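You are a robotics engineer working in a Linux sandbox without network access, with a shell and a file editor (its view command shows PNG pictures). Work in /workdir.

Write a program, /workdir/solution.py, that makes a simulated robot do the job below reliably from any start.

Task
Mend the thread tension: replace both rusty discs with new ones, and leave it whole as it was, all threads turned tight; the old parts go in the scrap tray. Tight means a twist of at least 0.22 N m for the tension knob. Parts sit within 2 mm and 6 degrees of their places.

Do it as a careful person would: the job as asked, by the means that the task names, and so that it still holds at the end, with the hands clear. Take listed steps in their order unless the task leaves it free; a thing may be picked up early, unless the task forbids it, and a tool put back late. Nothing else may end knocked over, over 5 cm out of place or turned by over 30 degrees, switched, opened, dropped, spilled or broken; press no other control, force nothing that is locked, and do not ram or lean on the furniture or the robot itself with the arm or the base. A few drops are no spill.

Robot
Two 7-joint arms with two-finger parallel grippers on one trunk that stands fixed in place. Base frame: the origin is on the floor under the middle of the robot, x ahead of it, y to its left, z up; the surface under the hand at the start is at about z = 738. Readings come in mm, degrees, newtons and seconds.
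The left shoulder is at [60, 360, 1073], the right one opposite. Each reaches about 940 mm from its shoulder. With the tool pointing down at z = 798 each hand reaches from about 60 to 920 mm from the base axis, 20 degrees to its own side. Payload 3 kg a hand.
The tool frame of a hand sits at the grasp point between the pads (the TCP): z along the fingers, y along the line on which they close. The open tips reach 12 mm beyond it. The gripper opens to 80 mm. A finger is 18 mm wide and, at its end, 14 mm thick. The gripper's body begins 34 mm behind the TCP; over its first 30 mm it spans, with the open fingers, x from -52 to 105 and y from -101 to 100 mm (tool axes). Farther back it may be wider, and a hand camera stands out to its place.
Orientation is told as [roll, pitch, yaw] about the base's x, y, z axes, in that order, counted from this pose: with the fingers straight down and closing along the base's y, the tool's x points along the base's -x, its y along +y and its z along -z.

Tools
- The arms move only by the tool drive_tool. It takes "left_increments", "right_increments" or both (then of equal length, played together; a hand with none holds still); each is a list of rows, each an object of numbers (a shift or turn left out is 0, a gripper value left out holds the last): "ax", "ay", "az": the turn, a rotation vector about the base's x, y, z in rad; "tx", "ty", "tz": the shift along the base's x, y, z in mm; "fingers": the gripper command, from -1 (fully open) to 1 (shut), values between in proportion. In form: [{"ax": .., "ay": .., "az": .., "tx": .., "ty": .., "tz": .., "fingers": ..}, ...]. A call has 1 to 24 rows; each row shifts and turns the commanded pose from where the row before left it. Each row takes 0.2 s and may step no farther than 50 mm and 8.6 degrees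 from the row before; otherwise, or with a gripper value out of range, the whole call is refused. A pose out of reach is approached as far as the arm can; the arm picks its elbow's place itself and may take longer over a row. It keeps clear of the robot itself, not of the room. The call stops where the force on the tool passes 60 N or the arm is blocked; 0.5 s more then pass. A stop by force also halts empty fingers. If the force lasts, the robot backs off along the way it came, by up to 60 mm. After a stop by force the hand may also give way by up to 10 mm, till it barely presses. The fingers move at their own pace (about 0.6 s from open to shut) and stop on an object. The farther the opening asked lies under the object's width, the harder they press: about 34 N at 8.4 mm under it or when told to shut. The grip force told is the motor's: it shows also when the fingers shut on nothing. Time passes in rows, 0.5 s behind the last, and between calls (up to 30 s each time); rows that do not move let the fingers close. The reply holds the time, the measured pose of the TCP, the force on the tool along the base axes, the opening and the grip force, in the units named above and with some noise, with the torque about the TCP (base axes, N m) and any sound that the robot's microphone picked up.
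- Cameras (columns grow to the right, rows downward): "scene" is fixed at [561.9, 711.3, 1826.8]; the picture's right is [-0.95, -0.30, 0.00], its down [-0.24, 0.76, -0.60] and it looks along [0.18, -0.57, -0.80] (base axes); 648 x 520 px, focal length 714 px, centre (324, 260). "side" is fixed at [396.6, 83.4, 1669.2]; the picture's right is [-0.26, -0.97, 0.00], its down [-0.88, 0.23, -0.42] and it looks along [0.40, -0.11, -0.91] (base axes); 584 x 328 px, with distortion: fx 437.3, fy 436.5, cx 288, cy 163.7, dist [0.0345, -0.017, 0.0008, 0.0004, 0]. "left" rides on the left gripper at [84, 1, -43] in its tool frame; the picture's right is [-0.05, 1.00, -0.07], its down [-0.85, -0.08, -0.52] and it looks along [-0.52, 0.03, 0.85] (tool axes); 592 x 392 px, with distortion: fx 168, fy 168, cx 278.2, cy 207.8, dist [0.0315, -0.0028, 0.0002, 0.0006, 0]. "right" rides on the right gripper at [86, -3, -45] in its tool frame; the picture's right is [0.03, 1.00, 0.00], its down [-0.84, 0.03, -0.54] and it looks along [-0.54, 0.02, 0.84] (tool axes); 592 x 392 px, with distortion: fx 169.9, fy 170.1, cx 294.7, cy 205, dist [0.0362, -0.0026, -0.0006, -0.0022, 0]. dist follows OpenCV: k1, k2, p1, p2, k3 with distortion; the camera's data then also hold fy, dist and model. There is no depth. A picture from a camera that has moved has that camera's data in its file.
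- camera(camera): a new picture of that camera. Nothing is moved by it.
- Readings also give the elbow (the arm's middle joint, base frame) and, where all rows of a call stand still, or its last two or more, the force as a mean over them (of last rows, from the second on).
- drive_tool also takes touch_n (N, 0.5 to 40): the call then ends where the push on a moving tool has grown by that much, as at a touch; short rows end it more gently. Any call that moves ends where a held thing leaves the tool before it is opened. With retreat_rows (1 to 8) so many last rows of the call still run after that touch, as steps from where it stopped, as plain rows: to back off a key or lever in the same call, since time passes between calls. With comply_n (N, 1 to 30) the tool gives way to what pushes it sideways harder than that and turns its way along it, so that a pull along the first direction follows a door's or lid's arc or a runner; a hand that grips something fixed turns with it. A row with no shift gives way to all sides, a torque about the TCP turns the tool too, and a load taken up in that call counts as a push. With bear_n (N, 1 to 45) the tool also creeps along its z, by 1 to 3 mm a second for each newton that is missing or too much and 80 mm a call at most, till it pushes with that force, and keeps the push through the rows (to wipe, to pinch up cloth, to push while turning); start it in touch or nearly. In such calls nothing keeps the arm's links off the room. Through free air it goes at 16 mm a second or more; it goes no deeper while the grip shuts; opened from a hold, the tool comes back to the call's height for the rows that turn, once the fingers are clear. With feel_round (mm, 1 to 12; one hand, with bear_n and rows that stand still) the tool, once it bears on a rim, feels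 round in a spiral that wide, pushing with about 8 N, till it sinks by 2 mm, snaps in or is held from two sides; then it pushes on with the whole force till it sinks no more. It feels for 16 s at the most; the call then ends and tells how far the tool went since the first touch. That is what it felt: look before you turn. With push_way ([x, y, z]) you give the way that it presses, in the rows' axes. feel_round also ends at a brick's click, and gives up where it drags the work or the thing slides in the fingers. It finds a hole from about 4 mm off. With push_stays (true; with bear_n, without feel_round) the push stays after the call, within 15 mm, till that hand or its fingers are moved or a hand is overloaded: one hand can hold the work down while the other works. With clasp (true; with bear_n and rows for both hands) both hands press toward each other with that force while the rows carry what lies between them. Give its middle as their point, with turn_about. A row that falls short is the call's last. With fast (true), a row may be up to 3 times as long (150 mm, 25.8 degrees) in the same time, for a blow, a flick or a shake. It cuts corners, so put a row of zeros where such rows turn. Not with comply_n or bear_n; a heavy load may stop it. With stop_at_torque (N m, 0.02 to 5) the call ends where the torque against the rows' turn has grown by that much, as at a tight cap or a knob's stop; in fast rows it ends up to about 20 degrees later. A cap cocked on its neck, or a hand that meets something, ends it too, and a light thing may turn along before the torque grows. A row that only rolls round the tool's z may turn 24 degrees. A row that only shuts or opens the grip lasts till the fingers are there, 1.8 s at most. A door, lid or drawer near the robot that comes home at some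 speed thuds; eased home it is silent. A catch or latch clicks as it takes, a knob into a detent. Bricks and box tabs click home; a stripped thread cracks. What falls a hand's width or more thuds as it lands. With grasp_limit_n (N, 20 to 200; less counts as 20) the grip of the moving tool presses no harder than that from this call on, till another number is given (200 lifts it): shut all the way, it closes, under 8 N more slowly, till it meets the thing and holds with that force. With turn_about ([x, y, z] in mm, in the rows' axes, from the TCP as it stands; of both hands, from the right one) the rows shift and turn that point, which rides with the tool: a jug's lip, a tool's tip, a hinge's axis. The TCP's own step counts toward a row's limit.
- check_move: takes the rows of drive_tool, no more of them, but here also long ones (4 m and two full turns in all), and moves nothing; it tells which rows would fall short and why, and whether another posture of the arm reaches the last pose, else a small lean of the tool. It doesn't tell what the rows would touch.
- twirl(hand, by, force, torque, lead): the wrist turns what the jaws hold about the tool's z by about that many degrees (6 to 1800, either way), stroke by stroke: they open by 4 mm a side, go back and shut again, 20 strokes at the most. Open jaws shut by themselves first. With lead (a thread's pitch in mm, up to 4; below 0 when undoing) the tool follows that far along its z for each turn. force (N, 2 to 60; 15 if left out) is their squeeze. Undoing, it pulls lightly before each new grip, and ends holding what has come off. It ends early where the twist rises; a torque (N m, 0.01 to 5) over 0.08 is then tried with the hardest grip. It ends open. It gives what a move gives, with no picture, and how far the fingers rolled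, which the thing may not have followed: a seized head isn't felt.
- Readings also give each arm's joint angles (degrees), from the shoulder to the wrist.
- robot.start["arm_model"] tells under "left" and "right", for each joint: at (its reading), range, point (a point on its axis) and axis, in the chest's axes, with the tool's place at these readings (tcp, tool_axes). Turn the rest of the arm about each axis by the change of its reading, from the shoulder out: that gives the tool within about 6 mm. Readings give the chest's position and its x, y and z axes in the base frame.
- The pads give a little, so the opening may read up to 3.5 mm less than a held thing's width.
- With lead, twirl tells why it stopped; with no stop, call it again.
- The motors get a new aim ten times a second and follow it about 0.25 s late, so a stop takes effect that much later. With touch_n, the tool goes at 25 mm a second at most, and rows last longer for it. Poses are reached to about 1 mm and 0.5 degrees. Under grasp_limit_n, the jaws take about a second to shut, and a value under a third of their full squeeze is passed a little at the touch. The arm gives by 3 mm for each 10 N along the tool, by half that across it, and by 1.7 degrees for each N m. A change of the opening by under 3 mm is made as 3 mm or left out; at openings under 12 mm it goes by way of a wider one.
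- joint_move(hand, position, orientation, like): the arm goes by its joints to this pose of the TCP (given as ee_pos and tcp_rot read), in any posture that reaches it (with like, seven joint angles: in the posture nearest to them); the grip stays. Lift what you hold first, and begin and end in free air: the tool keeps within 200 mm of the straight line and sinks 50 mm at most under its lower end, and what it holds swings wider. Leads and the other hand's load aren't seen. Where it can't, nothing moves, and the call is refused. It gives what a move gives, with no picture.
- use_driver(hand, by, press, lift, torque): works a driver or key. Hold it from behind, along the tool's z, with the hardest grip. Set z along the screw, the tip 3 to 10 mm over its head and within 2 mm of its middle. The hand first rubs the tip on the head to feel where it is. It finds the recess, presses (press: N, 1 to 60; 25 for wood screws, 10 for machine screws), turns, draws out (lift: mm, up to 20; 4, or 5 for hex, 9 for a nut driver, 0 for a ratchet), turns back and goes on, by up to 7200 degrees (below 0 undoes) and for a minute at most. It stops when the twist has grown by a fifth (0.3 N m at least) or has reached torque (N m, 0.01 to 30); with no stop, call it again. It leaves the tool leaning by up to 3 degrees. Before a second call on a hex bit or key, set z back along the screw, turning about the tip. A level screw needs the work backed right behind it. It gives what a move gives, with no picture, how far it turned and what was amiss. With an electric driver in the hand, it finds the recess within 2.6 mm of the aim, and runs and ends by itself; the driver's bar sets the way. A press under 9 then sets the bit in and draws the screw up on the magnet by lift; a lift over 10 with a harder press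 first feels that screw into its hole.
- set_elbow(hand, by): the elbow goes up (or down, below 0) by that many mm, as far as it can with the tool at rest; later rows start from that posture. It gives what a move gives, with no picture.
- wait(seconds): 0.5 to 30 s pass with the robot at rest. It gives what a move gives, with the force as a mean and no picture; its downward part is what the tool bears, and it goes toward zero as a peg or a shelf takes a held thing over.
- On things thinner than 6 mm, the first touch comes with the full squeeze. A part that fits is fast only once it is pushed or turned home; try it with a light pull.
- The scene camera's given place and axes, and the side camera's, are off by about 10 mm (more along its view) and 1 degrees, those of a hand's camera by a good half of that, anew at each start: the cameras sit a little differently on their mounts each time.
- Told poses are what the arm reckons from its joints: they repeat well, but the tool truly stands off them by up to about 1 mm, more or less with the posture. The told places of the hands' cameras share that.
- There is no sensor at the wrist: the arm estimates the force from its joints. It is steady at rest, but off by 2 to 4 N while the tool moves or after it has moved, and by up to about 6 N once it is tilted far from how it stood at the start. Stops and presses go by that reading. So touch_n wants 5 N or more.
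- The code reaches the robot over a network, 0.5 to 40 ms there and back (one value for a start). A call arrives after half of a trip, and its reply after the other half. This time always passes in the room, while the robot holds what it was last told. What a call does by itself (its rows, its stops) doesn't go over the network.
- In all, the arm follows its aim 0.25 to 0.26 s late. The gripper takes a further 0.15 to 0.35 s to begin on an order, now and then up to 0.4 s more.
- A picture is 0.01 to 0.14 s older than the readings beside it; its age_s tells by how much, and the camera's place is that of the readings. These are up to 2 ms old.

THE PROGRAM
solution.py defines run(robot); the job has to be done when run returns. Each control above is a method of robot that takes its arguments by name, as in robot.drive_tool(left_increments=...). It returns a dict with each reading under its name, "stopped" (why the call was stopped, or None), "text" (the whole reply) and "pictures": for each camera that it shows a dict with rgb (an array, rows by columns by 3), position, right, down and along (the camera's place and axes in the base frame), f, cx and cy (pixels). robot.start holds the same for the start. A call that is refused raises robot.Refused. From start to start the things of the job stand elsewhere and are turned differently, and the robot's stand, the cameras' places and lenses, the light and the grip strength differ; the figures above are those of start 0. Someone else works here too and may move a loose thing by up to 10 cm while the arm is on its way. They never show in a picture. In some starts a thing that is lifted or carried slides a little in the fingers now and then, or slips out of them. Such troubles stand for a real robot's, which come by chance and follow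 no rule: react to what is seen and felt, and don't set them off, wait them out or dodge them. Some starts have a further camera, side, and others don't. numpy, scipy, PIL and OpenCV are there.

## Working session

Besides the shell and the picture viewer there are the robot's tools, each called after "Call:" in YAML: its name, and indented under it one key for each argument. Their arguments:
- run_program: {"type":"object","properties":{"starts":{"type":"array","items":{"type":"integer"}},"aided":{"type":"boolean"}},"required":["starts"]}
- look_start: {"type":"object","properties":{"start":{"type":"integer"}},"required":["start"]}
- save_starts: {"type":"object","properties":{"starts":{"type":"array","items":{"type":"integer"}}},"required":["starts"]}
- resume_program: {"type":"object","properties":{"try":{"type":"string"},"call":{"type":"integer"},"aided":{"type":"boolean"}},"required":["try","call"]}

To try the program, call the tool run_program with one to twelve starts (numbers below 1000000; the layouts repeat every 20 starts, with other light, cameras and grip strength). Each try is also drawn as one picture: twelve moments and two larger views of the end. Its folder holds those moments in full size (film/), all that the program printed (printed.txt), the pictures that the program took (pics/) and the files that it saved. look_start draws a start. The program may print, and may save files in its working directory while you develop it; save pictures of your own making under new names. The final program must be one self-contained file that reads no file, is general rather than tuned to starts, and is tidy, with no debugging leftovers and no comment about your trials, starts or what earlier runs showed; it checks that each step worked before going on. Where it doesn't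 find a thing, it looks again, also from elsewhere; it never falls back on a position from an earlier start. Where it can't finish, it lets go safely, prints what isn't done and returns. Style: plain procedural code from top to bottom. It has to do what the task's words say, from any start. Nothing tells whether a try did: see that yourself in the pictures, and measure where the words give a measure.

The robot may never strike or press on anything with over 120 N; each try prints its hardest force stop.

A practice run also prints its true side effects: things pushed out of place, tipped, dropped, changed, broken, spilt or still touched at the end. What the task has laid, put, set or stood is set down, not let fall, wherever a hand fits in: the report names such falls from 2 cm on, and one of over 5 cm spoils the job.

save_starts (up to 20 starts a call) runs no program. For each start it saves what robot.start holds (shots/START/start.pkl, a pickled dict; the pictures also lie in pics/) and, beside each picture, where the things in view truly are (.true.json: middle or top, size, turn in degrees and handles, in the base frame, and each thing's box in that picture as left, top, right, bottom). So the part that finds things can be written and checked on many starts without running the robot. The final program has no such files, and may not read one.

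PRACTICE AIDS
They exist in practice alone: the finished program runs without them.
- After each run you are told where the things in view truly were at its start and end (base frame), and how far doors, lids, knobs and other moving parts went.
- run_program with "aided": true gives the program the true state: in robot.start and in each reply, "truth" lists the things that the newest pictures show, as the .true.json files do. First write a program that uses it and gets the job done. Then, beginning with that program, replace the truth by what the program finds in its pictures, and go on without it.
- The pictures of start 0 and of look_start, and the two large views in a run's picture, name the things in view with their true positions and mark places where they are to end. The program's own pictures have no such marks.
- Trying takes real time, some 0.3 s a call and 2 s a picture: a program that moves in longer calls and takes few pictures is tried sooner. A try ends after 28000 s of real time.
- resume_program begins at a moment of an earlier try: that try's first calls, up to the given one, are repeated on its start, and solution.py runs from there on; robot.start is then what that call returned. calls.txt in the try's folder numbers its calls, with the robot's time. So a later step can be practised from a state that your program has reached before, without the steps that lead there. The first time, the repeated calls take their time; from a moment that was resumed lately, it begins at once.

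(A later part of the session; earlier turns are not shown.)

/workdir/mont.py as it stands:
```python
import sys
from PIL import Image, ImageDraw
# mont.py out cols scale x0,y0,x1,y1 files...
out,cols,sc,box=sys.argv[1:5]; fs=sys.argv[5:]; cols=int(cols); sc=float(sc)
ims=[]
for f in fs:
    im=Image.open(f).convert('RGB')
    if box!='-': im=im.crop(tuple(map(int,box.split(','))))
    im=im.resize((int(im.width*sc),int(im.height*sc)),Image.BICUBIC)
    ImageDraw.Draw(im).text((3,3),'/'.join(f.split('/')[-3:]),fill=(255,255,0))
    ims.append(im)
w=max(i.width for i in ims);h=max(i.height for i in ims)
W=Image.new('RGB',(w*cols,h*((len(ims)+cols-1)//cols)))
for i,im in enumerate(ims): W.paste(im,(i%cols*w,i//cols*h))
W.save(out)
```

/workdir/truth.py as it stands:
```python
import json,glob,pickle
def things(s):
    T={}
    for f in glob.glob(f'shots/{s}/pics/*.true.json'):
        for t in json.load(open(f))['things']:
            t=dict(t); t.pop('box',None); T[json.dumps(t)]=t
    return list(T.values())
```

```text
truly, at the start (base frame, mm): tension disc middle [640.0, -269.0, 767.0], turned -65.0 degrees; tension disc middle [636.0, -335.0, 767.0], turned 93.0 degrees; spring cup middle [668.0, -106.0, 814.0], turned -96.0 degrees; tension spring middle [668.0, -106.0, 826.0], turned -96.0 degrees; tension knob middle [668.0, -106.0, 849.0], turned 157.0 degrees; rusty disc middle [668.0, -106.0, 804.0], turned -96.0 degrees; rusty disc middle [668.0, -106.0, 808.0], turned -96.0 degrees; scrap tray top [633.0, 74.0, 750.0], turned -112.0 degrees; peg board middle [638.0, -302.0, 759.0], turned -93.0 degrees; scrap tray middle [633.0, 74.0, 759.0], turned -112.0 degrees
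truly, at the end (base frame, mm): tension disc middle [668.0, -106.0, 808.0], turned -66.0 degrees; tension disc middle [668.0, -106.0, 804.0], turned 93.0 degrees; spring cup middle [668.0, -106.0, 814.0], turned -105.0 degrees; tension spring middle [668.0, -106.0, 826.0], turned -103.0 degrees; tension knob middle [668.0, -106.0, 849.0], turned -108.0 degrees; rusty disc middle [634.0, 74.0, 752.0], turned -86.0 degrees; rusty disc middle [636.0, 75.0, 756.0], turned -84.0 degrees; scrap tray top [634.0, 75.0, 750.0], turned -112.0 degrees; peg board middle [638.0, -303.0, 759.0], turned -93.0 degrees; scrap tray middle [634.0, 75.0, 759.0], turned -112.0 degrees
('n knob', [0, 0, 8], 0)]
carried 110.8 gap 27.3 [('n knob', [-1, 0, 8], 0)]
disc top 63.200000000000045
cup gap 24.1
lifted 128.7 gap 24.1 [('ng cup', [1, 0, 10], 0), ('spring', [1, 0, -2], 0)]
carried 131.5 gap 23.8 [('ng cup', [0, 0, 9], 0), ('spring', [0, 0, -2], 0)]
stud 101.30000000000007 38.10000000000002
lean free True
old gap 29.0
leaned 152.9 gap 29.0 [('y disc', [1, 0, 9], 0), ('y disc', [-1, 0, 6], 0)]
slid off True
off 156.9 gap 29.0 [('y disc', [0, 0, 9], 0), ('y disc', [-1, 0, 6], 0)]
carried 159.6 gap 29.0 [('y disc', [0, 0, 9], 16), ('y disc', [-2, 0, 6], 16)]
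put 165.3 gap 38.8 [('y disc', [15, 0, 65], 0), ('y disc', [12, 0, 61], 0)]
gripped 176.3 gap 28.3 [('n disc', [0, 0, 8], 0)]
lifted 178.8 gap 28.3 [('n disc', [0, 0, 8], 0)]
carried 182.4 gap 28.3 [('n disc', [0, 0, 10], 0)]
gripped 207.9 gap 28.3 [('n disc', [0, 1, 12], 0)]
over 212.0 gap 28.3 [('n disc', [0, 0, 12], 0)]
   try 0 [ 1.1 -0.9] False 2.6
   down False -6.1
placed 222.5 gap 70.3 []
gripped 231.0 gap 28.3 [('n disc', [0, 0, 8], 0)]
lifted 233.4 gap 28.3 [('n disc', [0, 0, 8], 0)]
carried 236.7 gap 28.3 [('n disc', [0, 0, 8], 0)]
gripped 261.7 gap 28.3 [('n disc', [1, 0, 11], 0)]
over 265.6 gap 28.3 [('n disc', [1, 0, 10], 0)]
   try 0 [ 0.5 -1.3] True 11.6
   try 0 [ 0.5 -1.2] True 11.5
   try 1.5 [ 0.4 -1.6] True 12.5
   try -1.5 [ 0.1 -1.4] False 3.3
   down False -3.5
placed 288.5 gap 70.3 []
gripped 308.8 gap 23.8 [('ng cup', [1, 0, 9], 1)]
over 312.9 gap 23.8 [('ng cup', [1, 0, 9], 1), ('spring', [1, 0, -3], 1)]
   try 0 [ 0.8 -2. ] True 11.8
   try 0 [ 0.6 -1.8] False 4.0
   down False 1.0
placed 327.3 gap 69.6 [('ng cup', [2, 1, 82], 0), ('spring', [2, 1, 70], 0)]
gripped 347.1 gap 27.3 [('n knob', [1, 1, 6], 0)]
over 351.1 gap 27.3 [('n knob', [1, 0, 6], 0)]
   try 0 [ 0.9 -2.1] True 16.4
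   try 0 [ 1.  -1.4] True 15.9
   try 1.5 [ 0.9 -1.8] True 16.5
   try -1.5 [ 1.4 -1.7] True 10.7
0 [(0.17, 27.3)] 1 [(0.26, 27.3)] 2 [(0.18, 27.3)] 3 [(0.17, 27.3)] 4 [(0.25, 27.3)] 5 [(0.22, 27.3)] 6 [(0.16, 27.3)] 7 [(0.16, 27.3), (0.05, 27.3), (0.13, 27.3), (0.11, 27.3)] 8 [(0.14, 27.3), (0.2, 27.3), (0.11, 27.3), (0.2, 27.3)] 9 [(0.26, 27.3), (0.72, 27.3), (0.63, 27.6), (0.26, 27.3)] 10 [(0.77, 27.6), (0.21, 27.6), (0.55, 27.6), (0.19, 27.3)] 11 [(0.65, 27.6), (0.49, 27.6), (0.69, 27.6), (0.13, 27.3)] 
END [('n disc', [0.0, 0.0, -41.0], 0), ('n disc', [0.0, 0.0, -45.0], 0), ('ng cup', [0.0, 0.0, -35.0], 0), ('spring', [0.0, 0.0, -23.0], 0), ('n knob', [0.0, 0.0, 0.0], 0)]

start 7: the program ran to its end; ended at 532 s after 369 calls; force stops 0; side effects: none; picture: runs/012_start7/film.png
truly, at the start (base frame, mm): tension disc middle [723.0, 148.0, 757.0], turned -58.0 degrees; tension disc middle [697.0, 216.0, 757.0], turned 120.0 degrees; spring cup middle [742.0, -100.0, 809.0], turned -91.0 degrees; tension spring middle [742.0, -100.0, 822.0], turned -91.0 degrees; tension knob middle [742.0, -100.0, 848.0], turned -118.0 degrees; rusty disc middle [742.0, -100.0, 798.0], turned -91.0 degrees; rusty disc middle [742.0, -100.0, 802.0], turned -91.0 degrees; scrap tray top [626.0, -251.0, 738.0], turned 52.0 degrees; peg board middle [709.0, 182.0, 749.0], turned 111.0 degrees; scrap tray middle [626.0, -251.0, 747.0], turned 52.0 degrees
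truly, at the end (base frame, mm): tension disc middle [741.0, -101.0, 802.0], turned -57.0 degrees; tension disc middle [741.0, -100.0, 798.0], turned 120.0 degrees; spring cup middle [741.0, -100.0, 809.0], turned -92.0 degrees; tension spring middle [741.0, -100.0, 822.0], turned -92.0 degrees; tension knob middle [742.0, -100.0, 847.0], turned 177.0 degrees; rusty disc middle [626.0, -252.0, 740.0], turned -100.0 degrees; rusty disc middle [629.0, -251.0, 745.0], turned -100.0 degrees; scrap tray top [627.0, -251.0, 738.0], turned 52.0 degrees; scrap tray middle [627.0, -251.0, 747.0], turned 52.0 degrees; peg board middle [709.0, 182.0, 749.0], turned 111.0 degrees
5 gap 30.4 [('n knob', [1, 0, 8], 0)]
carried 115.5 gap 30.4 [('n knob', [1, 0, 8], 0)]
disc top 63.31612903225808
cup gap 24.206451612903226
lifted 134.5 gap 26.8 [('ng cup', [0, 0, 9], 0), ('spring', [0, 0, -4], 0)]
carried 137.3 gap 26.8 [('ng cup', [0, 0, 9], 0), ('spring', [1, 0, -4], 0)]
stud 101.43225806451619 42.200000000000045
lean free True
old gap 28.903225806451612
leaned 159.4 gap 32.0 [('y disc', [1, 0, 9], 0), ('y disc', [-1, 0, 6], 0)]
slid off True
off 164.0 gap 32.0 [('y disc', [2, 1, 9], 0), ('y disc', [-1, 0, 6], 0)]
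carried 166.8 gap 32.0 [('y disc', [1, -1, 9], 16), ('y disc', [-1, 0, 6], 16)]
put 172.2 gap 41.9 [('y disc', [17, -1, 65], 0), ('y disc', [13, -1, 61], 0)]
gripped 187.6 gap 31.5 [('n disc', [1, 0, 8], 0)]
lifted 190.1 gap 31.5 [('n disc', [2, 1, 8], 0)]
carried 193.4 gap 31.5 [('n disc', [1, 0, 8], 0)]
gripped 225.7 gap 0.0 [('n disc', [-124, 158, -10], 0), ('n disc', [-57, -45, 10], 0)]
   !! MISSED tension disc
   !! MOVED tension disc [ 55. -46.] 0
gripped 245.9 gap 30.9 [('n disc', [0, 1, 10], 0)]
over 249.6 gap 30.9 [('n disc', [0, 0, 10], 0)]
   try 0 [-0.6 -0.1] False 2.9
   down False -2.5
placed 259.9 gap 69.9 []
gripped 273.1 gap 31.5 [('n disc', [0, 0, 9], 0)]
lifted 275.7 gap 31.5 [('n disc', [1, 0, 8], 0)]
carried 278.5 gap 31.5 [('n disc', [0, 1, 8], 0)]
gripped 311.9 gap 31.2 [('n disc', [-1, 0, 11], 0)]
over 315.9 gap 31.2 [('n disc', [-1, 0, 11], 0)]
   try 0 [-0.4 -0.7] False 2.9
   down False -2.4
placed 326.3 gap 70.2 []
gripped 346.1 gap 26.8 [('ng cup', [-1, -1, 9], 0)]
over 350.2 gap 26.8 [('ng cup', [-2, 0, 10], 0), ('spring', [-2, 0, -3], 0)]
   try 0 [-1.  -0.6] False 3.3
   down False 1.2
placed 360.9 gap 69.7 [('ng cup', [-1, 1, 85], 0), ('spring', [-2, 1, 72], 0)]
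gripped 381.9 gap 30.7 [('n knob', [-1, 0, 4], 0)]
over 386.1 gap 30.7 [('n knob', [-1, 0, 4], 0)]
   try 0 [-1.  -1.4] True 9.9
0 [(-0.03, 30.2)] 1 [(-0.06, 30.2)] 2 [(-0.11, 30.2)] 3 [(-0.12, 30.2)] 4 [(-0.06, 30.2)] 5 [(-0.08, 30.2)] 6 [(-0.04, 30.2)] 7 [(-0.09, 29.9), (-0.03, 29.9), (-0.16, 29.9), (-0.06, 29.9)] 8 [(-0.12, 29.9), (-0.14, 29.9), (-0.09, 29.9), (-0.2, 29.9)] 9 [(-0.13, 30.2), (-0.06, 30.2), (-0.07, 30.2), (-0.09, 30.2)] 10 [(0.1, 30.2), (0.46, 30.4), (0.13, 30.4), (0.44, 30.7)] 11 [(0.06, 30.4), (0.57, 30.4), (0.24, 30.7), (0.32, 30.7)] 
END [('n disc', [-1.0, -1.0, -46.0], 0), ('n disc', [-1.0, 0.0, -50.0], 0), ('ng cup', [-1.0, 0.0, -39.0], 0), ('spring', [-1.0, 0.0, -26.0], 0), ('n knob', [0.0, 0.0, -1.0], 0)]

start 9: the program ran to its end; ended at 143 s after 91 calls; force stops 0; side effects: none; picture: runs/012_start9/film.png
truly, at the start (base frame, mm): tension disc middle [654.0, 55.0, 761.0], turned 68.0 degrees; tension disc middle [629.0, -9.0, 761.0], turned 82.0 degrees; spring cup middle [714.0, 165.0, 810.0], turned -78.0 degrees; tension spring middle [714.0, 165.0, 823.0], turned -78.0 degrees; tension knob middle [714.0, 165.0, 847.0], turned -36.0 degrees; rusty disc middle [714.0, 165.0, 800.0], turned -78.0 degrees; rusty disc middle [714.0, 165.0, 804.0], turned -78.0 degrees; scrap tray top [600.0, 322.0, 743.0], turned -104.0 degrees; peg board middle [641.0, 23.0, 753.0], turned -111.0 degrees; scrap tray middle [600.0, 322.0, 751.0], turned -104.0 degrees
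truly, at the end (base frame, mm): tension disc middle [654.0, 55.0, 761.0], turned 68.0 degrees; tension disc middle [629.0, -9.0, 761.0], turned 82.0 degrees; spring cup middle [714.0, 165.0, 810.0], turned -78.0 degrees; tension spring middle [714.0, 165.0, 823.0], turned -78.0 degrees; tension knob middle [467.0, -46.0, 755.0], turned -89.0 degrees; rusty disc middle [714.0, 165.0, 800.0], turned -78.0 degrees; rusty disc middle [714.0, 165.0, 804.0], turned -78.0 degrees; scrap tray top [600.0, 322.0, 743.0], turned -104.0 degrees; peg board middle [641.0, 23.0, 753.0], turned -111.0 degrees; scrap tray middle [600.0, 322.0, 751.0], turned -104.0 degrees; leaflet middle [931.0, 217.0, 878.0], turned -66.0 degrees
main left 682.4521961280511 s 1.0357142857142858 tab 740.0
[([931.0, 217.0, 878.0], -66.0, [439.0, 201.0, 277.0])]
table 11.5
knobtop 119.10000000000002 114.99310344827587
knob gap 29.2 28.19310344827586 49.0
strokes 11 [-0.05 -0.5 ] rise 5.50000000000005
lifted 134.6 gap 29.2 [('n knob', [0, 0, 8], 0)]
   !! 136.6 ['heard: thud', 'stopped in row 6 (left hand): the held thing left the tool; the commanded pose is now the measured one']
carried 138.0 gap 0.0 [('n knob', [57, -80, 15], 90)]
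   !! DROPPED
[{'name': 'tension disc', 'centre': [654.0, 55.0, 761.0], 'size': [31.0, 31.0, 4.0], 'yaw': 68.0, 'tilt': 0, 'foot_top_z': [759.0, 763.0]}, {'name': 'tension disc', 'centre': [629.0, -9.0, 761.0], 'size': [31.0, 31.0, 4.0], 'yaw': 82.0, 'tilt': 0, 'foot_top_z': [759.0, 763.0]}, {'name': 'spring cup', 'centre': [714.0, 165.0, 810.0], 'size': [26.0, 26.0, 9.0], 'yaw': -78.0, 'tilt': 0, 'foot_top_z': [806.0, 815.0]}, {'name': 'tension spring', 'centre': [714.0, 165.0, 823.0], 'size': [20.0, 20.0, 25.0], 'yaw': -78.0, 'tilt': 0, 'foot_top_z': [810.0, 835.0]}, {'name': 'tension knob', 'centre': [467.0, -46.0, 755.0], 'size': [30.0, 30.0, 22.0], 'yaw': -89.0, 'tilt': 90, 'foot_top_z': [734.0, 776.0]}, {'name': 'rusty disc', 'centre': [714.0, 165.0, 800.0], 'size': [31.0, 31.0, 4.0], 'yaw': -78.0, 'tilt': 0, 'foot_top_z': [798.0, 802.0]}, {'name': 'rusty disc', 'centre': [714.0, 165.0, 804.0], 'size': [31.0, 31.0, 4.0], 'yaw': -78.0, 'tilt': 0, 'foot_top_z': [802.0, 806.0]}, {'name': 'scrap tray', 'top': [600.0, 322.0, 743.0], 'size': [116.0, 91.0], 'yaw': -104.0}, {'name': 'peg board', 'centre': [641.0, 23.0, 753.0], 'size': [127.0, 59.0, 27.0], 'yaw': -111.0, 'tilt': 0, 'foot_top_z': [740.0, 767.0]}, {'name': 'scrap tray', 'centre': [600.0, 322.0, 751.0], 'size': [122.0, 97.0, 23.0], 'yaw': -104.0, 'tilt': 0, 'foot_top_z': [740.0, 763.0]}, {'name': 'leaflet', 'centre': [931.0, 217.0, 878.0], 'size': [439.0, 201.0, 277.0], 'yaw': -66.0, 'tilt': 0, 'foot_top_z': [740.0, 1017.0]}]

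start 10: the program ran to its end; ended at 501 s after 341 calls; force stops 0; side effects: none; picture: runs/012_start10/film.png
truly, at the start (base frame, mm): tension disc middle [824.0, -113.0, 771.0], turned -81.0 degrees; tension disc middle [826.0, -181.0, 771.0], turned -97.0 degrees; spring cup middle [748.0, 55.0, 821.0], turned -79.0 degrees; tension spring middle [748.0, 55.0, 833.0], turned -79.0 degrees; tension knob middle [748.0, 55.0, 858.0], turned 55.0 degrees; rusty disc middle [748.0, 55.0, 810.0], turned -79.0 degrees; rusty disc middle [748.0, 55.0, 814.0], turned -79.0 degrees; scrap tray top [654.0, 241.0, 753.0], turned -65.0 degrees; scrap tray middle [654.0, 241.0, 762.0], turned -65.0 degrees; peg board middle [825.0, -147.0, 763.0], turned -89.0 degrees
truly, at the end (base frame, mm): tension disc middle [747.0, 56.0, 814.0], turned -83.0 degrees; tension disc middle [747.0, 55.0, 810.0], turned -97.0 degrees; spring cup middle [747.0, 55.0, 821.0], turned -78.0 degrees; tension spring middle [747.0, 55.0, 833.0], turned -78.0 degrees; tension knob middle [748.0, 55.0, 857.0], turned -92.0 degrees; rusty disc middle [654.0, 241.0, 755.0], turned -71.0 degrees; rusty disc middle [654.0, 241.0, 759.0], turned -70.0 degrees; scrap tray top [656.0, 241.0, 753.0], turned -65.0 degrees; scrap tray middle [656.0, 241.0, 762.0], turned -65.0 degrees
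0], -79.0, [446.0, 205.0, 282.0])]
table 12.899999999999977
knobtop 120.20000000000005 114.08813559322037
knob gap 29.4 27.90508474576271 44.0
strokes 8 [-0.2  0.7] rise 4.000000000000016
lifted 101.5 gap 29.4 [('n knob', [0, 0, 9], 0)]
carried 104.4 gap 29.4 [('n knob', [1, 0, 8], 0)]
disc top 63.11864406779661
cup gap 23.91864406779661
lifted 123.7 gap 25.2 [('ng cup', [0, 0, 9], 0), ('spring', [0, 0, -4], 0)]
carried 126.6 gap 25.2 [('ng cup', [0, -1, 8], 0), ('spring', [0, -1, -4], 0)]
stud 101.08474576271186 40.0
lean free True
old gap 28.664406779661014
leaned 149.2 gap 30.2 [('y disc', [1, 0, 9], 0), ('y disc', [-1, 0, 6], 0)]
slid off True
off 153.7 gap 30.2 [('y disc', [1, 0, 10], 0), ('y disc', [-1, 0, 6], 0)]
carried 156.7 gap 30.2 [('y disc', [1, 0, 10], 16), ('y disc', [-1, -1, 6], 16)]
put 162.4 gap 40.3 [('y disc', [16, 0, 64], 0), ('y disc', [15, 0, 60], 0)]
gripped 179.0 gap 30.0 [('n disc', [1, 1, 9], 0)]
lifted 181.7 gap 30.0 [('n disc', [0, 0, 9], 0)]
carried 185.2 gap 30.0 [('n disc', [1, 0, 9], 0)]
gripped 217.8 gap 30.0 [('n disc', [-1, 0, 12], 0)]
over 221.9 gap 30.0 [('n disc', [-1, 0, 11], 0)]
   try 0 [-1.5 -0.7] False 2.6
   down False -3.5
placed 232.4 gap 70.0 []
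gripped 246.1 gap 30.0 [('n disc', [0, 0, 8], 0)]
lifted 248.6 gap 30.0 [('n disc', [-1, 0, 8], 0)]
carried 251.9 gap 30.0 [('n disc', [0, 0, 12], 3)]
gripped 286.0 gap 30.0 [('n disc', [-1, 0, 12], 0)]
over 290.2 gap 30.0 [('n disc', [0, 0, 12], 0)]
   try 0 [-1.8 -0.6] False 3.5
   down False -2.9
placed 300.6 gap 70.0 []
gripped 321.4 gap 25.2 [('ng cup', [-1, 0, 9], 0)]
over 325.5 gap 25.2 [('ng cup', [-1, 0, 9], 0), ('spring', [-1, 0, -3], 0)]
   try 0 [-1.6 -0.4] False 3.1
   down False 1.0
placed 336.3 gap 70.0 [('ng cup', [-2, 0, 84], 0), ('spring', [-2, 0, 72], 0)]
gripped 356.8 gap 29.1 [('n knob', [-1, 0, 6], 0)]
over 360.9 gap 29.1 [('n knob', [-1, 0, 6], 0)]
   try 0 [-1.  -0.7] True 11.5
0 [(0.02, 29.1)] 1 [(0.03, 29.1)] 2 [(0.03, 29.1)] 3 [(-0.03, 29.1)] 4 [(-0.02, 28.8)] 5 [(0.01, 28.8)] 6 [(0.08, 28.8), (0.12, 28.8), (0.04, 28.8), (0.0, 28.8)] 7 [(0.07, 28.8), (0.02, 28.8), (-0.11, 28.8), (0.08, 28.8)] 8 [(0.1, 28.8), (0.0, 28.8), (0.04, 28.8), (0.01, 28.8)] 9 [(0.07, 28.8), (0.01, 28.8), (0.71, 28.8), (0.49, 29.4)] 10 [(0.33, 29.1), (0.53, 29.1), (0.41, 29.1), (0.55, 29.4)] 
END [('n disc', [-1.0, 1.0, -44.0], 0), ('n disc', [-1.0, 0.0, -48.0], 0), ('ng cup', [-1.0, 0.0, -37.0], 0), ('spring', [-1.0, 0.0, -25.0], 0), ('n knob', [0.0, 0.0, -1.0], 0)]

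start 11: the program ran to its end; ended at 593 s after 385 calls; force stops 0; side effects: none; picture: runs/012_start11/film.png
truly, at the start (base frame, mm): tension disc middle [792.0, -107.0, 761.0], turned 67.0 degrees; tension disc middle [773.0, -179.0, 761.0], turned 73.0 degrees; spring cup middle [783.0, 101.0, 814.0], turned -86.0 degrees; tension spring middle [783.0, 101.0, 828.0], turned -86.0 degrees; tension knob middle [783.0, 101.0, 854.0], turned -86.0 degrees; rusty disc middle [783.0, 101.0, 803.0], turned -86.0 degrees; rusty disc middle [783.0, 101.0, 807.0], turned -86.0 degrees; scrap tray top [652.0, 355.0, 741.0], turned -81.0 degrees; scrap tray middle [652.0, 355.0, 749.0], turned -81.0 degrees; peg board middle [783.0, -143.0, 752.0], turned -105.0 degrees
truly, at the end (base frame, mm): tension disc middle [782.0, 101.0, 807.0], turned 67.0 degrees; tension disc middle [782.0, 101.0, 803.0], turned 73.0 degrees; spring cup middle [782.0, 101.0, 814.0], turned -85.0 degrees; tension spring middle [782.0, 101.0, 828.0], turned -86.0 degrees; tension knob middle [783.0, 101.0, 854.0], turned -125.0 degrees; rusty disc middle [654.0, 355.0, 743.0], turned -66.0 degrees; rusty disc middle [656.0, 355.0, 747.0], turned -66.0 degrees; scrap tray top [652.0, 355.0, 741.0], turned -81.0 degrees; scrap tray middle [652.0, 355.0, 749.0], turned -81.0 degrees
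.60000000000002 112.52500000000002
knob gap 31.9 27.9125 49.0
strokes 12 [-0.3 -0.3] rise 5.999999999999967
lifted 145.6 gap 31.3 [('n knob', [0, 0, 9], 0)]
carried 148.5 gap 31.3 [('n knob', [0, 0, 9], 0)]
disc top 63.52500000000002
cup gap 24.325000000000003
lifted 167.8 gap 27.8 [('ng cup', [-1, 0, 8], 0), ('spring', [-1, 0, -5], 0)]
carried 170.8 gap 27.8 [('ng cup', [-1, 0, 9], 0), ('spring', [-1, 0, -5], 0)]
stud 101.58750000000002 43.5
lean free True
old gap 28.7875
leaned 194.1 gap 32.9 [('y disc', [0, 0, 10], 0), ('y disc', [-2, 0, 6], 0)]
slid off True
off 198.6 gap 32.9 [('y disc', [0, 0, 10], 0), ('y disc', [-2, 0, 6], 0)]
carried 203.7 gap 32.9 [('y disc', [0, 0, 10], 16), ('y disc', [-2, 0, 5], 16)]
put 209.9 gap 42.9 [('y disc', [14, 0, 64], 0), ('y disc', [11, 0, 61], 0)]
gripped 226.7 gap 32.7 [('n disc', [0, 0, 8], 0)]
lifted 229.2 gap 32.7 [('n disc', [-1, 0, 9], 0)]
carried 232.3 gap 32.7 [('n disc', [0, 1, 8], 0)]
gripped 267.0 gap 32.4 [('n disc', [-1, 1, 11], 0)]
over 271.4 gap 32.4 [('n disc', [-1, 1, 11], 0)]
   try 0 [-0.9  0.5] False 3.1
   down False -1.2
placed 282.1 gap 69.4 []
gripped 294.8 gap 32.7 [('n disc', [-1, 1, 8], 0)]
lifted 297.3 gap 32.7 [('n disc', [-1, 0, 9], 0)]
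carried 300.2 gap 32.7 [('n disc', [0, 0, 9], 0)]
gripped 333.6 gap 32.7 [('n disc', [-2, 0, 10], 0)]
over 338.0 gap 32.7 [('n disc', [-1, 1, 10], 0)]
   try 0 [-1.8  0.7] False 3.5
   down False -0.2
placed 348.9 gap 69.7 []
gripped 369.4 gap 27.8 [('ng cup', [-2, 0, 8], 0)]
over 373.9 gap 27.8 [('ng cup', [-3, 1, 9], 0), ('spring', [-3, 1, -4], 0)]
   try 0 [-1.6  0.8] False 3.4
   down False 0.9
placed 385.0 gap 69.7 [('ng cup', [-3, 0, 88], 0), ('spring', [-3, 0, 74], 0)]
gripped 405.6 gap 31.3 [('n knob', [-2, 0, 4], 0)]
over 411.2 gap 31.3 [('n knob', [-2, 0, 3], 0)]
   try 0 [-1.7  0.5] True 10.3
0 [(-0.13, 31.3)] 1 [(-0.16, 31.3)] 2 [(-0.1, 31.3)] 3 [(-0.06, 31.3)] 4 [(-0.12, 31.3)] 5 [(-0.08, 31.3)] 6 [(-0.11, 31.3)] 7 [(-0.07, 31.1)] 8 [(-0.06, 31.1)] 9 [(-0.04, 31.1)] 10 [(-0.11, 31.1), (-0.08, 31.1), (-0.13, 31.1), (-0.06, 31.1)] 11 [(-0.02, 31.3), (0.58, 31.6), (-0.24, 31.6), (0.47, 31.9)] 12 [(0.23, 31.6), (0.55, 31.6), (0.11, 31.6), (0.47, 31.9)] 13 [(0.17, 31.6), (0.68, 31.3), (-0.3, 31.9), (0.42, 31.9)] 14 [(0.18, 31.9), (0.46, 31.3), (0.25, 31.9), (0.56, 31.9)] 
END [('n disc', [-1.0, 0.0, -47.0], 0), ('n disc', [-1.0, 0.0, -51.0], 0), ('ng cup', [-1.0, 0.0, -40.0], 0), ('spring', [-1.0, 0.0, -26.0], 0), ('n knob', [0.0, 0.0, 0.0], 0)]

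start 12: the program ran to its end; ended at 521 s after 362 calls; force stops 0; side effects: none; picture: runs/012_start12/film.png
truly, at the start (base frame, mm): tension disc middle [582.0, -275.0, 756.0], turned -78.0 degrees; tension disc middle [610.0, -338.0, 756.0], turned 131.0 degrees; spring cup middle [659.0, -77.0, 805.0], turned -94.0 degrees; tension spring middle [659.0, -77.0, 817.0], turned -94.0 degrees; tension knob middle [659.0, -77.0, 842.0], turned -48.0 degrees; rusty disc middle [659.0, -77.0, 795.0], turned -94.0 degrees; rusty disc middle [659.0, -77.0, 799.0], turned -94.0 degrees; scrap tray top [610.0, 115.0, 738.0], turned -132.0 degrees; scrap tray middle [610.0, 115.0, 746.0], turned -132.0 degrees; peg board middle [596.0, -307.0, 748.0], turned -66.0 degrees; leaflet middle [833.0, -22.0, 864.0], turned -93.0 degrees
truly, at the end (base frame, mm): tension disc middle [660.0, -77.0, 795.0], turned -79.0 degrees; tension disc middle [660.0, -77.0, 799.0], turned 130.0 degrees; spring cup middle [659.0, -77.0, 805.0], turned -96.0 degrees; tension spring middle [659.0, -77.0, 817.0], turned -94.0 degrees; tension knob middle [659.0, -77.0, 841.0], turned 126.0 degrees; rusty disc middle [612.0, 116.0, 740.0], turned -83.0 degrees; rusty disc middle [614.0, 116.0, 744.0], turned -86.0 degrees; scrap tray top [611.0, 116.0, 738.0], turned -132.0 degrees; peg board middle [596.0, -307.0, 748.0], turned -66.0 degrees; scrap tray middle [611.0, 116.0, 746.0], turned -132.0 degrees
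kes 10 [0.  0.5] rise 5.000000000000016
lifted 124.0 gap 28.5 [('n knob', [0, 0, 8], 0)]
carried 127.1 gap 28.5 [('n knob', [-1, 0, 8], 0)]
disc top 63.21355932203381
cup gap 24.108474576271185
lifted 145.9 gap 25.4 [('ng cup', [-1, -1, 9], 0), ('spring', [-1, -1, -4], 0)]
carried 148.7 gap 25.4 [('ng cup', [0, 0, 8], 0), ('spring', [0, 0, -4], 0)]
stud 101.74915254237281 40.60000000000002
lean free True
old gap 28.759322033898304
leaned 170.3 gap 30.3 [('y disc', [1, -1, 8], 0), ('y disc', [-1, -1, 5], 0)]
slid off True
off 174.5 gap 30.3 [('y disc', [1, -1, 8], 0), ('y disc', [-1, -1, 5], 0)]
carried 177.1 gap 30.3 [('y disc', [1, -1, 9], 16), ('y disc', [-2, -1, 5], 16)]
put 182.7 gap 40.3 [('y disc', [14, 0, 64], 0), ('y disc', [11, -1, 61], 0)]
gripped 193.8 gap 29.6 [('n disc', [0, 0, 8], 0)]
lifted 196.3 gap 29.6 [('n disc', [1, -1, 8], 0)]
carried 199.5 gap 29.6 [('n disc', [0, 0, 9], 0)]
gripped 225.5 gap 29.9 [('n disc', [1, 0, 11], 0)]
over 229.6 gap 29.9 [('n disc', [1, 0, 10], 0)]
   try 0 [0.5 0. ] False 2.9
   down False -4.2
placed 240.0 gap 69.9 []
gripped 248.4 gap 29.6 [('n disc', [1, -1, 9], 0)]
lifted 250.8 gap 29.6 [('n disc', [1, -1, 10], 0)]
carried 254.4 gap 29.6 [('n disc', [1, 0, 10], 0)]
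gripped 280.8 gap 29.8 [('n disc', [1, 0, 10], 0)]
over 284.7 gap 29.8 [('n disc', [1, 0, 10], 0)]
   try 0 [ 1.1 -0.3] False 3.1
   down False -3.9
placed 295.1 gap 69.8 []
gripped 315.2 gap 25.4 [('ng cup', [1, 0, 9], 0)]
over 319.2 gap 25.2 [('ng cup', [2, -1, 9], 0), ('spring', [1, -1, -3], 0)]
   try 0 [1.5 0. ] False 3.0
   down False 0.9
placed 329.7 gap 70.2 [('ng cup', [3, 0, 83], 0), ('spring', [3, 0, 71], 0)]
gripped 349.9 gap 28.6 [('n knob', [1, 0, 5], 0)]
over 353.9 gap 28.6 [('n knob', [2, 0, 5], 0)]
   try 0 [ 1.7 -0.1] True 13.7
   try 0 [ 1.2 -0.3] True 13.7
   try 1.5 [ 1.5 -0.8] True 15.3
   try -1.5 [ 1.7 -0.4] True 10.2
0 [(0.09, 28.7)] 1 [(-0.05, 28.6)] 2 [(0.07, 28.6)] 3 [(0.12, 28.6)] 4 [(-0.03, 28.6)] 5 [(-0.09, 28.6)] 6 [(0.01, 28.6)] 7 [(-0.01, 28.6)] 8 [(0.19, 28.5), (0.11, 28.5), (-0.1, 28.5), (-0.05, 28.5)] 9 [(0.08, 28.5), (0.06, 28.5), (0.06, 28.5), (-0.05, 28.5)] 10 [(0.05, 28.5), (0.01, 28.5), (0.03, 28.5), (0.05, 28.5)] 11 [(0.09, 28.5), (-0.05, 28.5), (0.64, 28.5), (0.81, 28.6)] 12 [(0.97, 28.5), (0.8, 29.2), (0.84, 28.5), (0.76, 29.0)] 
END [('n disc', [1.0, 0.0, -47.0], 0), ('n disc', [1.0, 0.0, -43.0], 0), ('ng cup', [0.0, 0.0, -37.0], 0), ('spring', [0.0, 0.0, -25.0], 0), ('n knob', [0.0, 0.0, -1.0], 0)]

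start 14: the program ran to its end; ended at 583 s after 403 calls; force stops 1, the hardest at 60 N; side effects: none; picture: runs/012_start14/film.png
truly, at the start (base frame, mm): tension disc middle [590.0, -239.0, 761.0], turned -129.0 degrees; tension disc middle [556.0, -301.0, 761.0], turned 86.0 degrees; spring cup middle [616.0, 23.0, 813.0], turned -89.0 degrees; tension spring middle [616.0, 23.0, 825.0], turned -89.0 degrees; tension knob middle [616.0, 23.0, 852.0], turned 58.0 degrees; rusty disc middle [616.0, 23.0, 802.0], turned -89.0 degrees; rusty disc middle [616.0, 23.0, 806.0], turned -89.0 degrees; scrap tray top [481.0, 229.0, 742.0], turned -58.0 degrees; peg board middle [573.0, -270.0, 753.0], turned -118.0 degrees; leaflet middle [821.0, -75.0, 881.0], turned -81.0 degrees; scrap tray middle [481.0, 229.0, 751.0], turned -58.0 degrees
truly, at the end (base frame, mm): tension disc middle [616.0, 22.0, 802.0], turned -70.0 degrees; tension disc middle [555.0, -304.0, 761.0], turned 85.0 degrees; spring cup middle [616.0, 22.0, 808.0], turned -77.0 degrees; tension spring middle [616.0, 22.0, 821.0], turned -84.0 degrees; tension knob middle [616.0, 23.0, 850.0], turned -170.0 degrees; rusty disc middle [482.0, 228.0, 745.0], turned -86.0 degrees; rusty disc middle [483.0, 228.0, 749.0], turned -86.0 degrees; scrap tray top [482.0, 229.0, 742.0], turned -58.0 degrees; peg board middle [572.0, -272.0, 753.0], turned -118.0 degrees; scrap tray middle [482.0, 229.0, 751.0], turned -58.0 degrees
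!! 522.2 ['stops so far: 1, the hardest at 60 N']
   !! 524.0 ['stops so far: 1, the hardest at 60 N']
9 [(-0.02, 30.6), (-0.05, 30.6), (0.06, 30.6), (0.07, 30.4)]    !! 524.7 ['stops so far: 1, the hardest at 60 N']
   !! 526.4 ['stops so far: 1, the hardest at 60 N']
   !! 529.0 ['stops so far: 1, the hardest at 60 N']
   !! 531.0 ['stops so far: 1, the hardest at 60 N']
   !! 532.6 ['stops so far: 1, the hardest at 60 N']
   !! 534.1 ['stops so far: 1, the hardest at 60 N']
   !! 535.6 ['stops so far: 1, the hardest at 60 N']
   !! 537.4 ['stops so far: 1, the hardest at 60 N']
10 [(-0.04, 30.4), (0.07, 30.4), (0.0, 30.4), (0.02, 30.4)]    !! 538.1 ['stops so far: 1, the hardest at 60 N']
   !! 539.6 ['stops so far: 1, the hardest at 60 N']
   !! 542.2 ['stops so far: 1, the hardest at 60 N']
   !! 543.7 ['stops so far: 1, the hardest at 60 N']
   !! 545.2 ['stops so far: 1, the hardest at 60 N']
   !! 546.8 ['stops so far: 1, the hardest at 60 N']
   !! 548.3 ['stops so far: 1, the hardest at 60 N']
   !! 550.0 ['stops so far: 1, the hardest at 60 N']
11 [(-0.14, 30.4), (0.01, 30.4), (-0.02, 30.4), (0.13, 30.4)]    !! 550.8 ['stops so far: 1, the hardest at 60 N']
   !! 552.3 ['stops so far: 1, the hardest at 60 N']
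   !! 554.9 ['stops so far: 1, the hardest at 60 N']
   !! 556.2 ['stops so far: 1, the hardest at 60 N']
   !! 557.7 ['stops so far: 1, the hardest at 60 N']
   !! 559.2 ['stops so far: 1, the hardest at 60 N']
   !! 560.8 ['stops so far: 1, the hardest at 60 N']
   !! 562.5 ['stops so far: 1, the hardest at 60 N']
12 [(0.07, 30.4), (-0.11, 30.4), (0.09, 30.4), (-0.05, 30.4)]    !! 563.3 ['stops so far: 1, the hardest at 60 N']
   !! 564.8 ['stops so far: 1, the hardest at 60 N']
   !! 567.3 ['stops so far: 1, the hardest at 60 N']
   !! 569.4 ['stops so far: 1, the hardest at 60 N']
   !! 570.9 ['stops so far: 1, the hardest at 60 N']
   !! 572.4 ['stops so far: 1, the hardest at 60 N']
   !! 574.0 ['stops so far: 1, the hardest at 60 N']
   !! 575.7 ['stops so far: 1, the hardest at 60 N']
13 [(-0.05, 30.4), (0.28, 30.4), (0.63, 30.0), (0.13, 30.0)]    !! 577.2 ['stops so far: 1, the hardest at 60 N']
   !! 578.2 ['stops so far: 1, the hardest at 60 N']

END [('n disc', [0.0, -1.0, -50.0], 0), ('n disc', [-61.0, -327.0, -91.0], 0), ('ng cup', [0.0, -1.0, -44.0], 0), ('spring', [0.0, -1.0, -31.0], 0), ('n knob', [0.0, 0.0, -2.0], 0)]
   !! 579.1 ['stops so far: 1, the hardest at 60 N']
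   !! 582.9 ['stops so far: 1, the hardest at 60 N']

start 16: the program ran to its end; ended at 556 s after 364 calls; force stops 0; side effects: none; picture: runs/012_start16/film.png
truly, at the start (base frame, mm): tension disc middle [636.0, -126.0, 765.0], turned -87.0 degrees; tension disc middle [665.0, -189.0, 765.0], turned 127.0 degrees; spring cup middle [756.0, 4.0, 816.0], turned -100.0 degrees; tension spring middle [756.0, 4.0, 828.0], turned -100.0 degrees; tension knob middle [756.0, 4.0, 852.0], turned -100.0 degrees; rusty disc middle [756.0, 4.0, 805.0], turned -100.0 degrees; rusty disc middle [756.0, 4.0, 809.0], turned -100.0 degrees; scrap tray top [748.0, 223.0, 747.0], turned -70.0 degrees; scrap tray middle [748.0, 223.0, 756.0], turned -70.0 degrees; peg board middle [650.0, -158.0, 758.0], turned -65.0 degrees
truly, at the end (base frame, mm): tension disc middle [755.0, 4.0, 805.0], turned -88.0 degrees; tension disc middle [756.0, 3.0, 809.0], turned 123.0 degrees; spring cup middle [755.0, 3.0, 816.0], turned -103.0 degrees; tension spring middle [755.0, 3.0, 828.0], turned -103.0 degrees; tension knob middle [756.0, 4.0, 852.0], turned 101.0 degrees; rusty disc middle [748.0, 222.0, 749.0], turned -90.0 degrees; rusty disc middle [749.0, 220.0, 753.0], turned -90.0 degrees; scrap tray top [748.0, 223.0, 747.0], turned -70.0 degrees; peg board middle [650.0, -159.0, 758.0], turned -66.0 degrees; scrap tray middle [748.0, 223.0, 756.0], turned -70.0 degrees
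 119.89999999999998 113.80338983050845
knob gap 29.2 27.715254237288136 56.9
strokes 11 [-0.2  0. ] rise 5.500000000000016
lifted 146.3 gap 29.0 [('n knob', [-1, 0, 8], 0)]
carried 149.4 gap 29.0 [('n knob', [0, 0, 8], 0)]
disc top 63.877966101694874
cup gap 24.0135593220339
lifted 168.9 gap 25.3 [('ng cup', [-1, 0, 8], 0), ('spring', [-1, 0, -4], 0)]
carried 172.2 gap 25.3 [('ng cup', [0, -1, 8], 0), ('spring', [-1, -1, -4], 0)]
stud 102.793220338983 41.0
lean free True
old gap 29.233898305084747
leaned 194.7 gap 30.8 [('y disc', [0, 0, 9], 0), ('y disc', [-2, 0, 5], 0)]
slid off True
off 199.1 gap 30.8 [('y disc', [1, 0, 8], 0), ('y disc', [-1, 0, 4], 0)]
carried 202.2 gap 30.8 [('y disc', [0, 0, 9], 16), ('y disc', [-1, 0, 5], 16)]
put 207.9 gap 40.7 [('y disc', [15, -1, 65], 0), ('y disc', [13, -3, 62], 0)]
gripped 219.6 gap 30.4 [('n disc', [0, 0, 7], 0)]
lifted 222.3 gap 30.1 [('n disc', [-1, 0, 7], 0)]
carried 226.5 gap 30.1 [('n disc', [-1, 0, 8], 0)]
gripped 255.2 gap 30.1 [('n disc', [0, 0, 10], 0)]
over 259.2 gap 30.1 [('n disc', [0, 0, 10], 0)]
   try 0 [-0.4 -0.1] False 2.5
   down False -3.2
placed 269.7 gap 70.2 []
gripped 277.9 gap 30.4 [('n disc', [0, 0, 8], 0)]
lifted 280.8 gap 30.4 [('n disc', [-1, 0, 8], 0)]
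carried 283.9 gap 30.4 [('n disc', [-1, 0, 8], 8)]
gripped 310.4 gap 30.4 [('n disc', [-1, -1, 10], 0)]
over 314.4 gap 30.4 [('n disc', [-1, 0, 12], 0)]
   try 0 [-1.  -0.9] False 2.3
   down False -3.3
placed 325.1 gap 70.4 []
gripped 345.7 gap 25.3 [('ng cup', [-2, -1, 9], 0)]
over 349.8 gap 25.3 [('ng cup', [-1, 0, 9], 0), ('spring', [-1, -1, -3], 0)]
   try 0 [-1.3 -0.8] False 2.8
   down False 0.8
placed 360.2 gap 70.4 [('ng cup', [-2, 0, 82], 0), ('spring', [-2, 0, 70], 0)]
gripped 380.9 gap 29.0 [('n knob', [-1, -1, 5], 1)]
over 385.6 gap 29.0 [('n knob', [0, 0, 5], 1)]
   try 0 [-0.9 -0.6] True 10.1
0 [(0.09, 29.2)] 1 [(0.09, 29.2)] 2 [(-0.07, 29.2)] 3 [(0.0, 29.2)] 4 [(-0.09, 29.0)] 5 [(0.04, 29.0)] 6 [(-0.21, 29.0)] 7 [(-0.01, 29.0)] 8 [(-0.01, 29.0)] 9 [(0.0, 29.0), (-0.12, 29.0), (-0.16, 29.0), (-0.09, 29.0)] 10 [(-0.12, 29.0), (0.62, 29.0), (1.2, 29.2), (1.27, 29.2)] 11 [(1.14, 29.7), (0.24, 29.2), (1.27, 29.7), (0.95, 29.0)] 12 [(1.3, 29.4), (1.13, 29.2), (0.98, 29.4), (0.88, 29.2)] 13 [(1.37, 29.2), (0.68, 29.7), (1.28, 29.2), (0.83, 29.2)] 
END [('n disc', [-1.0, 0.0, -47.0], 0), ('n disc', [0.0, -1.0, -43.0], 0), ('ng cup', [-1.0, -1.0, -36.0], 0), ('spring', [-1.0, -1.0, -24.0], 0), ('n knob', [0.0, 0.0, 0.0], 0)]

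start 19: the program ran to its end; ended at 656 s after 457 calls; force stops 0; side effects: tension spring on the floor; picture: runs/012_start19/film.png
truly, at the start (base frame, mm): tension disc middle [667.0, -298.0, 762.0], turned -106.0 degrees; tension disc middle [651.0, -363.0, 762.0], turned 72.0 degrees; spring cup middle [775.0, -123.0, 810.0], turned -90.0 degrees; tension spring middle [775.0, -123.0, 823.0], turned -90.0 degrees; tension knob middle [775.0, -123.0, 847.0], turned -123.0 degrees; rusty disc middle [775.0, -123.0, 800.0], turned -90.0 degrees; rusty disc middle [775.0, -123.0, 804.0], turned -90.0 degrees; scrap tray top [742.0, 124.0, 745.0], turned -104.0 degrees; peg board middle [659.0, -331.0, 754.0], turned -104.0 degrees; scrap tray middle [742.0, 124.0, 753.0], turned -104.0 degrees; leaflet middle [1007.0, -12.0, 883.0], turned -86.0 degrees
truly, at the end (base frame, mm): tension disc middle [775.0, -122.0, 804.0], turned -105.0 degrees; tension disc middle [775.0, -122.0, 800.0], turned 71.0 degrees; spring cup middle [717.0, -96.0, 745.0], turned -74.0 degrees; tension spring middle [208.0, 272.0, 13.0], turned -140.0 degrees; tension knob middle [171.0, -53.0, 60.0], turned 12.0 degrees; rusty disc middle [742.0, 123.0, 747.0], turned -78.0 degrees; rusty disc middle [744.0, 123.0, 751.0], turned -78.0 degrees; scrap tray top [742.0, 124.0, 745.0], turned -104.0 degrees; peg board middle [659.0, -330.0, 754.0], turned -104.0 degrees
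7], 0)]
carried 221.7 gap 29.9 [('y disc', [0, 0, 11], 0), ('y disc', [-2, 0, 7], 0)]
gripped 244.9 gap 29.3 [('n disc', [0, -1, 9], 0)]
lifted 247.4 gap 29.3 [('n disc', [0, 0, 10], 0)]
carried 251.2 gap 29.3 [('n disc', [0, 0, 9], 0)]
gripped 277.4 gap 29.3 [('n disc', [0, 0, 12], 0)]
over 282.9 gap 29.3 [('n disc', [1, 0, 12], 0)]
   try 0 [0.7 1. ] True 12.6
   try 0 [0.4 1.1] True 12.6
   try 1.5 [0.6 0.9] True 13.5
   try -1.5 [1.  0.6] False 3.2
   down False -5.3
placed 304.9 gap 70.2 []
gripped 315.1 gap 29.3 [('n disc', [1, 0, 8], 0)]
lifted 317.6 gap 29.3 [('n disc', [1, 0, 8], 0)]
carried 321.2 gap 29.3 [('n disc', [0, -1, 9], 0)]
gripped 346.9 gap 29.0 [('n disc', [1, 0, 10], 0)]
over 351.0 gap 29.0 [('n disc', [2, 0, 11], 0)]
   try 0 [1.4 1.5] True 12.1
   try 0 [1.3 1.7] True 12.2
   try 1.5 [1.4 1.1] True 12.1
   try -1.5 [1.1 1.7] True 11.5
   try 3 [1.3 1.9] True 12.2
   try -3 [0.8 1.1] False 2.7
   down False -3.8
placed 380.8 gap 70.2 []
gripped 401.4 gap 24.9 [('ng cup', [2, 0, 9], 0)]
over 405.5 gap 24.9 [('ng cup', [1, 0, 9], 0), ('spring', [1, -1, -3], 0)]
   try 0 [0.8 1.5] True 12.5
   try 0 [0.8 1.3] True 12.1
   try 1.5 [0.9 1.3] True 13.1
   try -1.5 [1.1 1.7] True 12.3
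   try 3 [0.9 1.3] True 13.0
   try -3 [1.1 1.3] True 13.1
   try 4.5 [0.8 1.7] True 13.1
   try -4.5 [0.7 1. ] True 13.2
   down True 40.2
   !! 438.6 ['heard: thud']
   !! 439.7 ['heard: thud']
placed 441.2 gap 69.9 [('ng cup', [56, 24, 149], 0), ('spring', [565, 391, 882], 0)]
gripped 463.3 gap 28.1 [('n knob', [0, 0, 5], 0)]
over 467.4 gap 28.1 [('n knob', [0, -1, 6], 0)]
   try 0 [1.4 1.1] True 16.2
   try 0 [1.1 1. ] True 16.1
   try 1.5 [1.4 1.2] True 16.1
   try -1.5 [1.8 1.5] True 15.8
   try 3 [0.9 1.5] True 16.2
   try -3 [1.5 0.9] True 14.9
   try 4.5 [1.4 1.2] True 16.1
   try -4.5 [1.2 1. ] True 15.2
   !! 506.9 ['heard: thud']
0 [(0.03, 0.0)] 1 [(-0.09, 0.0)] 2 [(-0.09, 0.0)] 3 [(-0.09, 0.0)] 4 [(-0.04, 0.0)] 5 [(-0.05, 0.0)] 6 [(-0.12, 0.0)] 7 [(-0.08, 0.0)] 8 [(0.0, 0.0)] 9 [(-0.04, 0.0), (0.07, 0.0), (0.08, 0.0), (-0.03, 0.0)] 10 [(0.03, 0.0), (0.01, 0.0), (-0.08, 0.0), (0.1, 0.0)] 11 [(0.04, 0.0), (-0.02, 0.0), (0.05, 0.0), (-0.05, 0.0)] 12 [(-0.05, 0.0), (-0.07, 0.0), (0.01, 0.0), (-0.03, 0.0)] 13 [(-0.02, 0.0), (-0.05, 0.0), (0.01, 0.0), (0.03, 0.0)] 
END [('n disc', [0.0, 1.0, -43.0], 0), ('n disc', [0.0, 1.0, -47.0], 0), ('ng cup', [-58.0, 27.0, -102.0], 0), ('spring', [-567.0, 395.0, -834.0], 0), ('n knob', [-604.0, 70.0, -787.0], 90)]
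```

```bash
cd /workdir; grep '!!' runs/012_*/printed.txt | grep -v "\['stops so far: 1, the hardest at 60 N'\]" | cut -c1-260; grep -v "\['stops so far" runs/012_start14/printed.txt | sed -n '18,34p' | cut -c1-150; grep -h -A1 "^main" runs/012_*/printed.txt | grep -v "^--" | paste - - | cut -c1-150
```

```text
runs/012_start14/printed.txt:   !! MISSED tension disc
runs/012_start14/printed.txt:   !! MOVED tension disc [-28. -64.] 0
runs/012_start14/printed.txt:   !! 310.5 ['stops so far: 1, the hardest at 60 N', 'stopped in row 8 (left hand): the force on the tool passed its limit at 60 N (the readings are from after the stop); the commanded pose is now the measured one']
runs/012_start19/printed.txt:   !! 438.6 ['heard: thud']
runs/012_start19/printed.txt:   !! 439.7 ['heard: thud']
runs/012_start19/printed.txt:   !! 506.9 ['heard: thud']
runs/012_start7/printed.txt:   !! MISSED tension disc
runs/012_start7/printed.txt:   !! MOVED tension disc [ 55. -46.] 0
runs/012_start9/printed.txt:   !! 136.6 ['heard: thud', 'stopped in row 6 (left hand): the held thing left the tool; the commanded pose is now the measured one']
runs/012_start9/printed.txt:   !! DROPPED
off 185.2 gap 31.7 [('y disc', [1, 0, 9], 0), ('y disc', [-1, 0, 5], 0)]
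carried 188.7 gap 31.7 [('y disc', [2, 0, 9], 16), ('y disc', [-1, 0, 5], 16)]
put 194.1 gap 41.7 [('y disc', [14, 0, 64], 0), ('y disc', [12, 0, 61], 0)]
gripped 206.7 gap 31.5 [('n disc', [0, 0, 8], 1)]
lifted 209.2 gap 31.5 [('n disc', [0, 0, 7], 1)]
carried 212.9 gap 31.5 [('n disc', [0, -1, 8], 2)]
gripped 239.9 gap 0.0 [('n disc', [24, -60, 10], 0), ('n disc', [-113, -303, -10], 0)]
   !! MISSED tension disc
   !! MOVED tension disc [-28. -64.] 0
gripped 260.6 gap 31.2 [('n disc', [-1, 0, 10], 0)]
over 264.8 gap 31.2 [('n disc', [-1, 0, 11], 0)]
   try 0 [-0.6 -1.1] True 11.1
   try 0 [-0.6 -1.6] True 11.3
   try 1.5 [-0.9 -1.6] True 12.0
   try -1.5 [-0.2 -1.2] True 12.3
   try 3 [-0.6 -1.1] True 12.2
   try -3 [-0.7 -1.4] True 12.5
main left 801.925807042023 s 1.0357142857142858 tab 735.0	[([1018.0, 58.0, 863.0], -75.0, [404.0, 185.0, 255.0])]
main left 752.5749132146248 s 1.0535714285714286 tab 749.0	[([969.0, 93.0, 890.0], -79.0, [446.0, 205.0, 282.0])]
main left 767.9908853625803 s 1.1428571428571428 tab 737.0	[([1049.0, 145.0, 860.0], -83.0, [389.0, 178.0, 246.0])]
main right 662.487735735538 s 1.0535714285714286 tab 734.0	[([833.0, -22.0, 864.0], -93.0, [410.0, 188.0, 259.0])]
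main left 650.1576731839747 s 1.0892857142857142 tab 739.0	[([821.0, -75.0, 881.0], -81.0, [450.0, 206.0, 284.0])]
main left 781.7621121543305 s 1.0535714285714286 tab 744.0	[([985.0, 97.0, 872.0], -94.0, [405.0, 186.0, 256.0])]
main right 753.2556007093475 s 1.0357142857142858 tab 741.0	[([1007.0, -12.0, 883.0], -86.0, [450.0, 206.0, 284.0])]
main left 702.4884340684905 s 1.0178571428571428 tab 731.0	[([947.0, 230.0, 863.0], -79.0, [417.0, 191.0, 263.0])]
main left 733.0948096938076 s 1.1071428571428572 tab 736.0	[([966.0, 2.0, 873.0], -67.0, [435.0, 200.0, 275.0])]
main right 658.9233642844971 s 1.0 tab 746.0	[([930.0, -177.0, 880.0], -94.0, [424.0, 194.0, 268.0])]
main right 729.879442099858 s 1.1071428571428572 tab 734.0	[([928.0, -142.0, 869.0], -93.0, [426.0, 195.0, 269.0])]
main left 682.4521961280511 s 1.0357142857142858 tab 740.0	[([931.0, 217.0, 878.0], -66.0, [439.0, 201.0, 277.0])]
```

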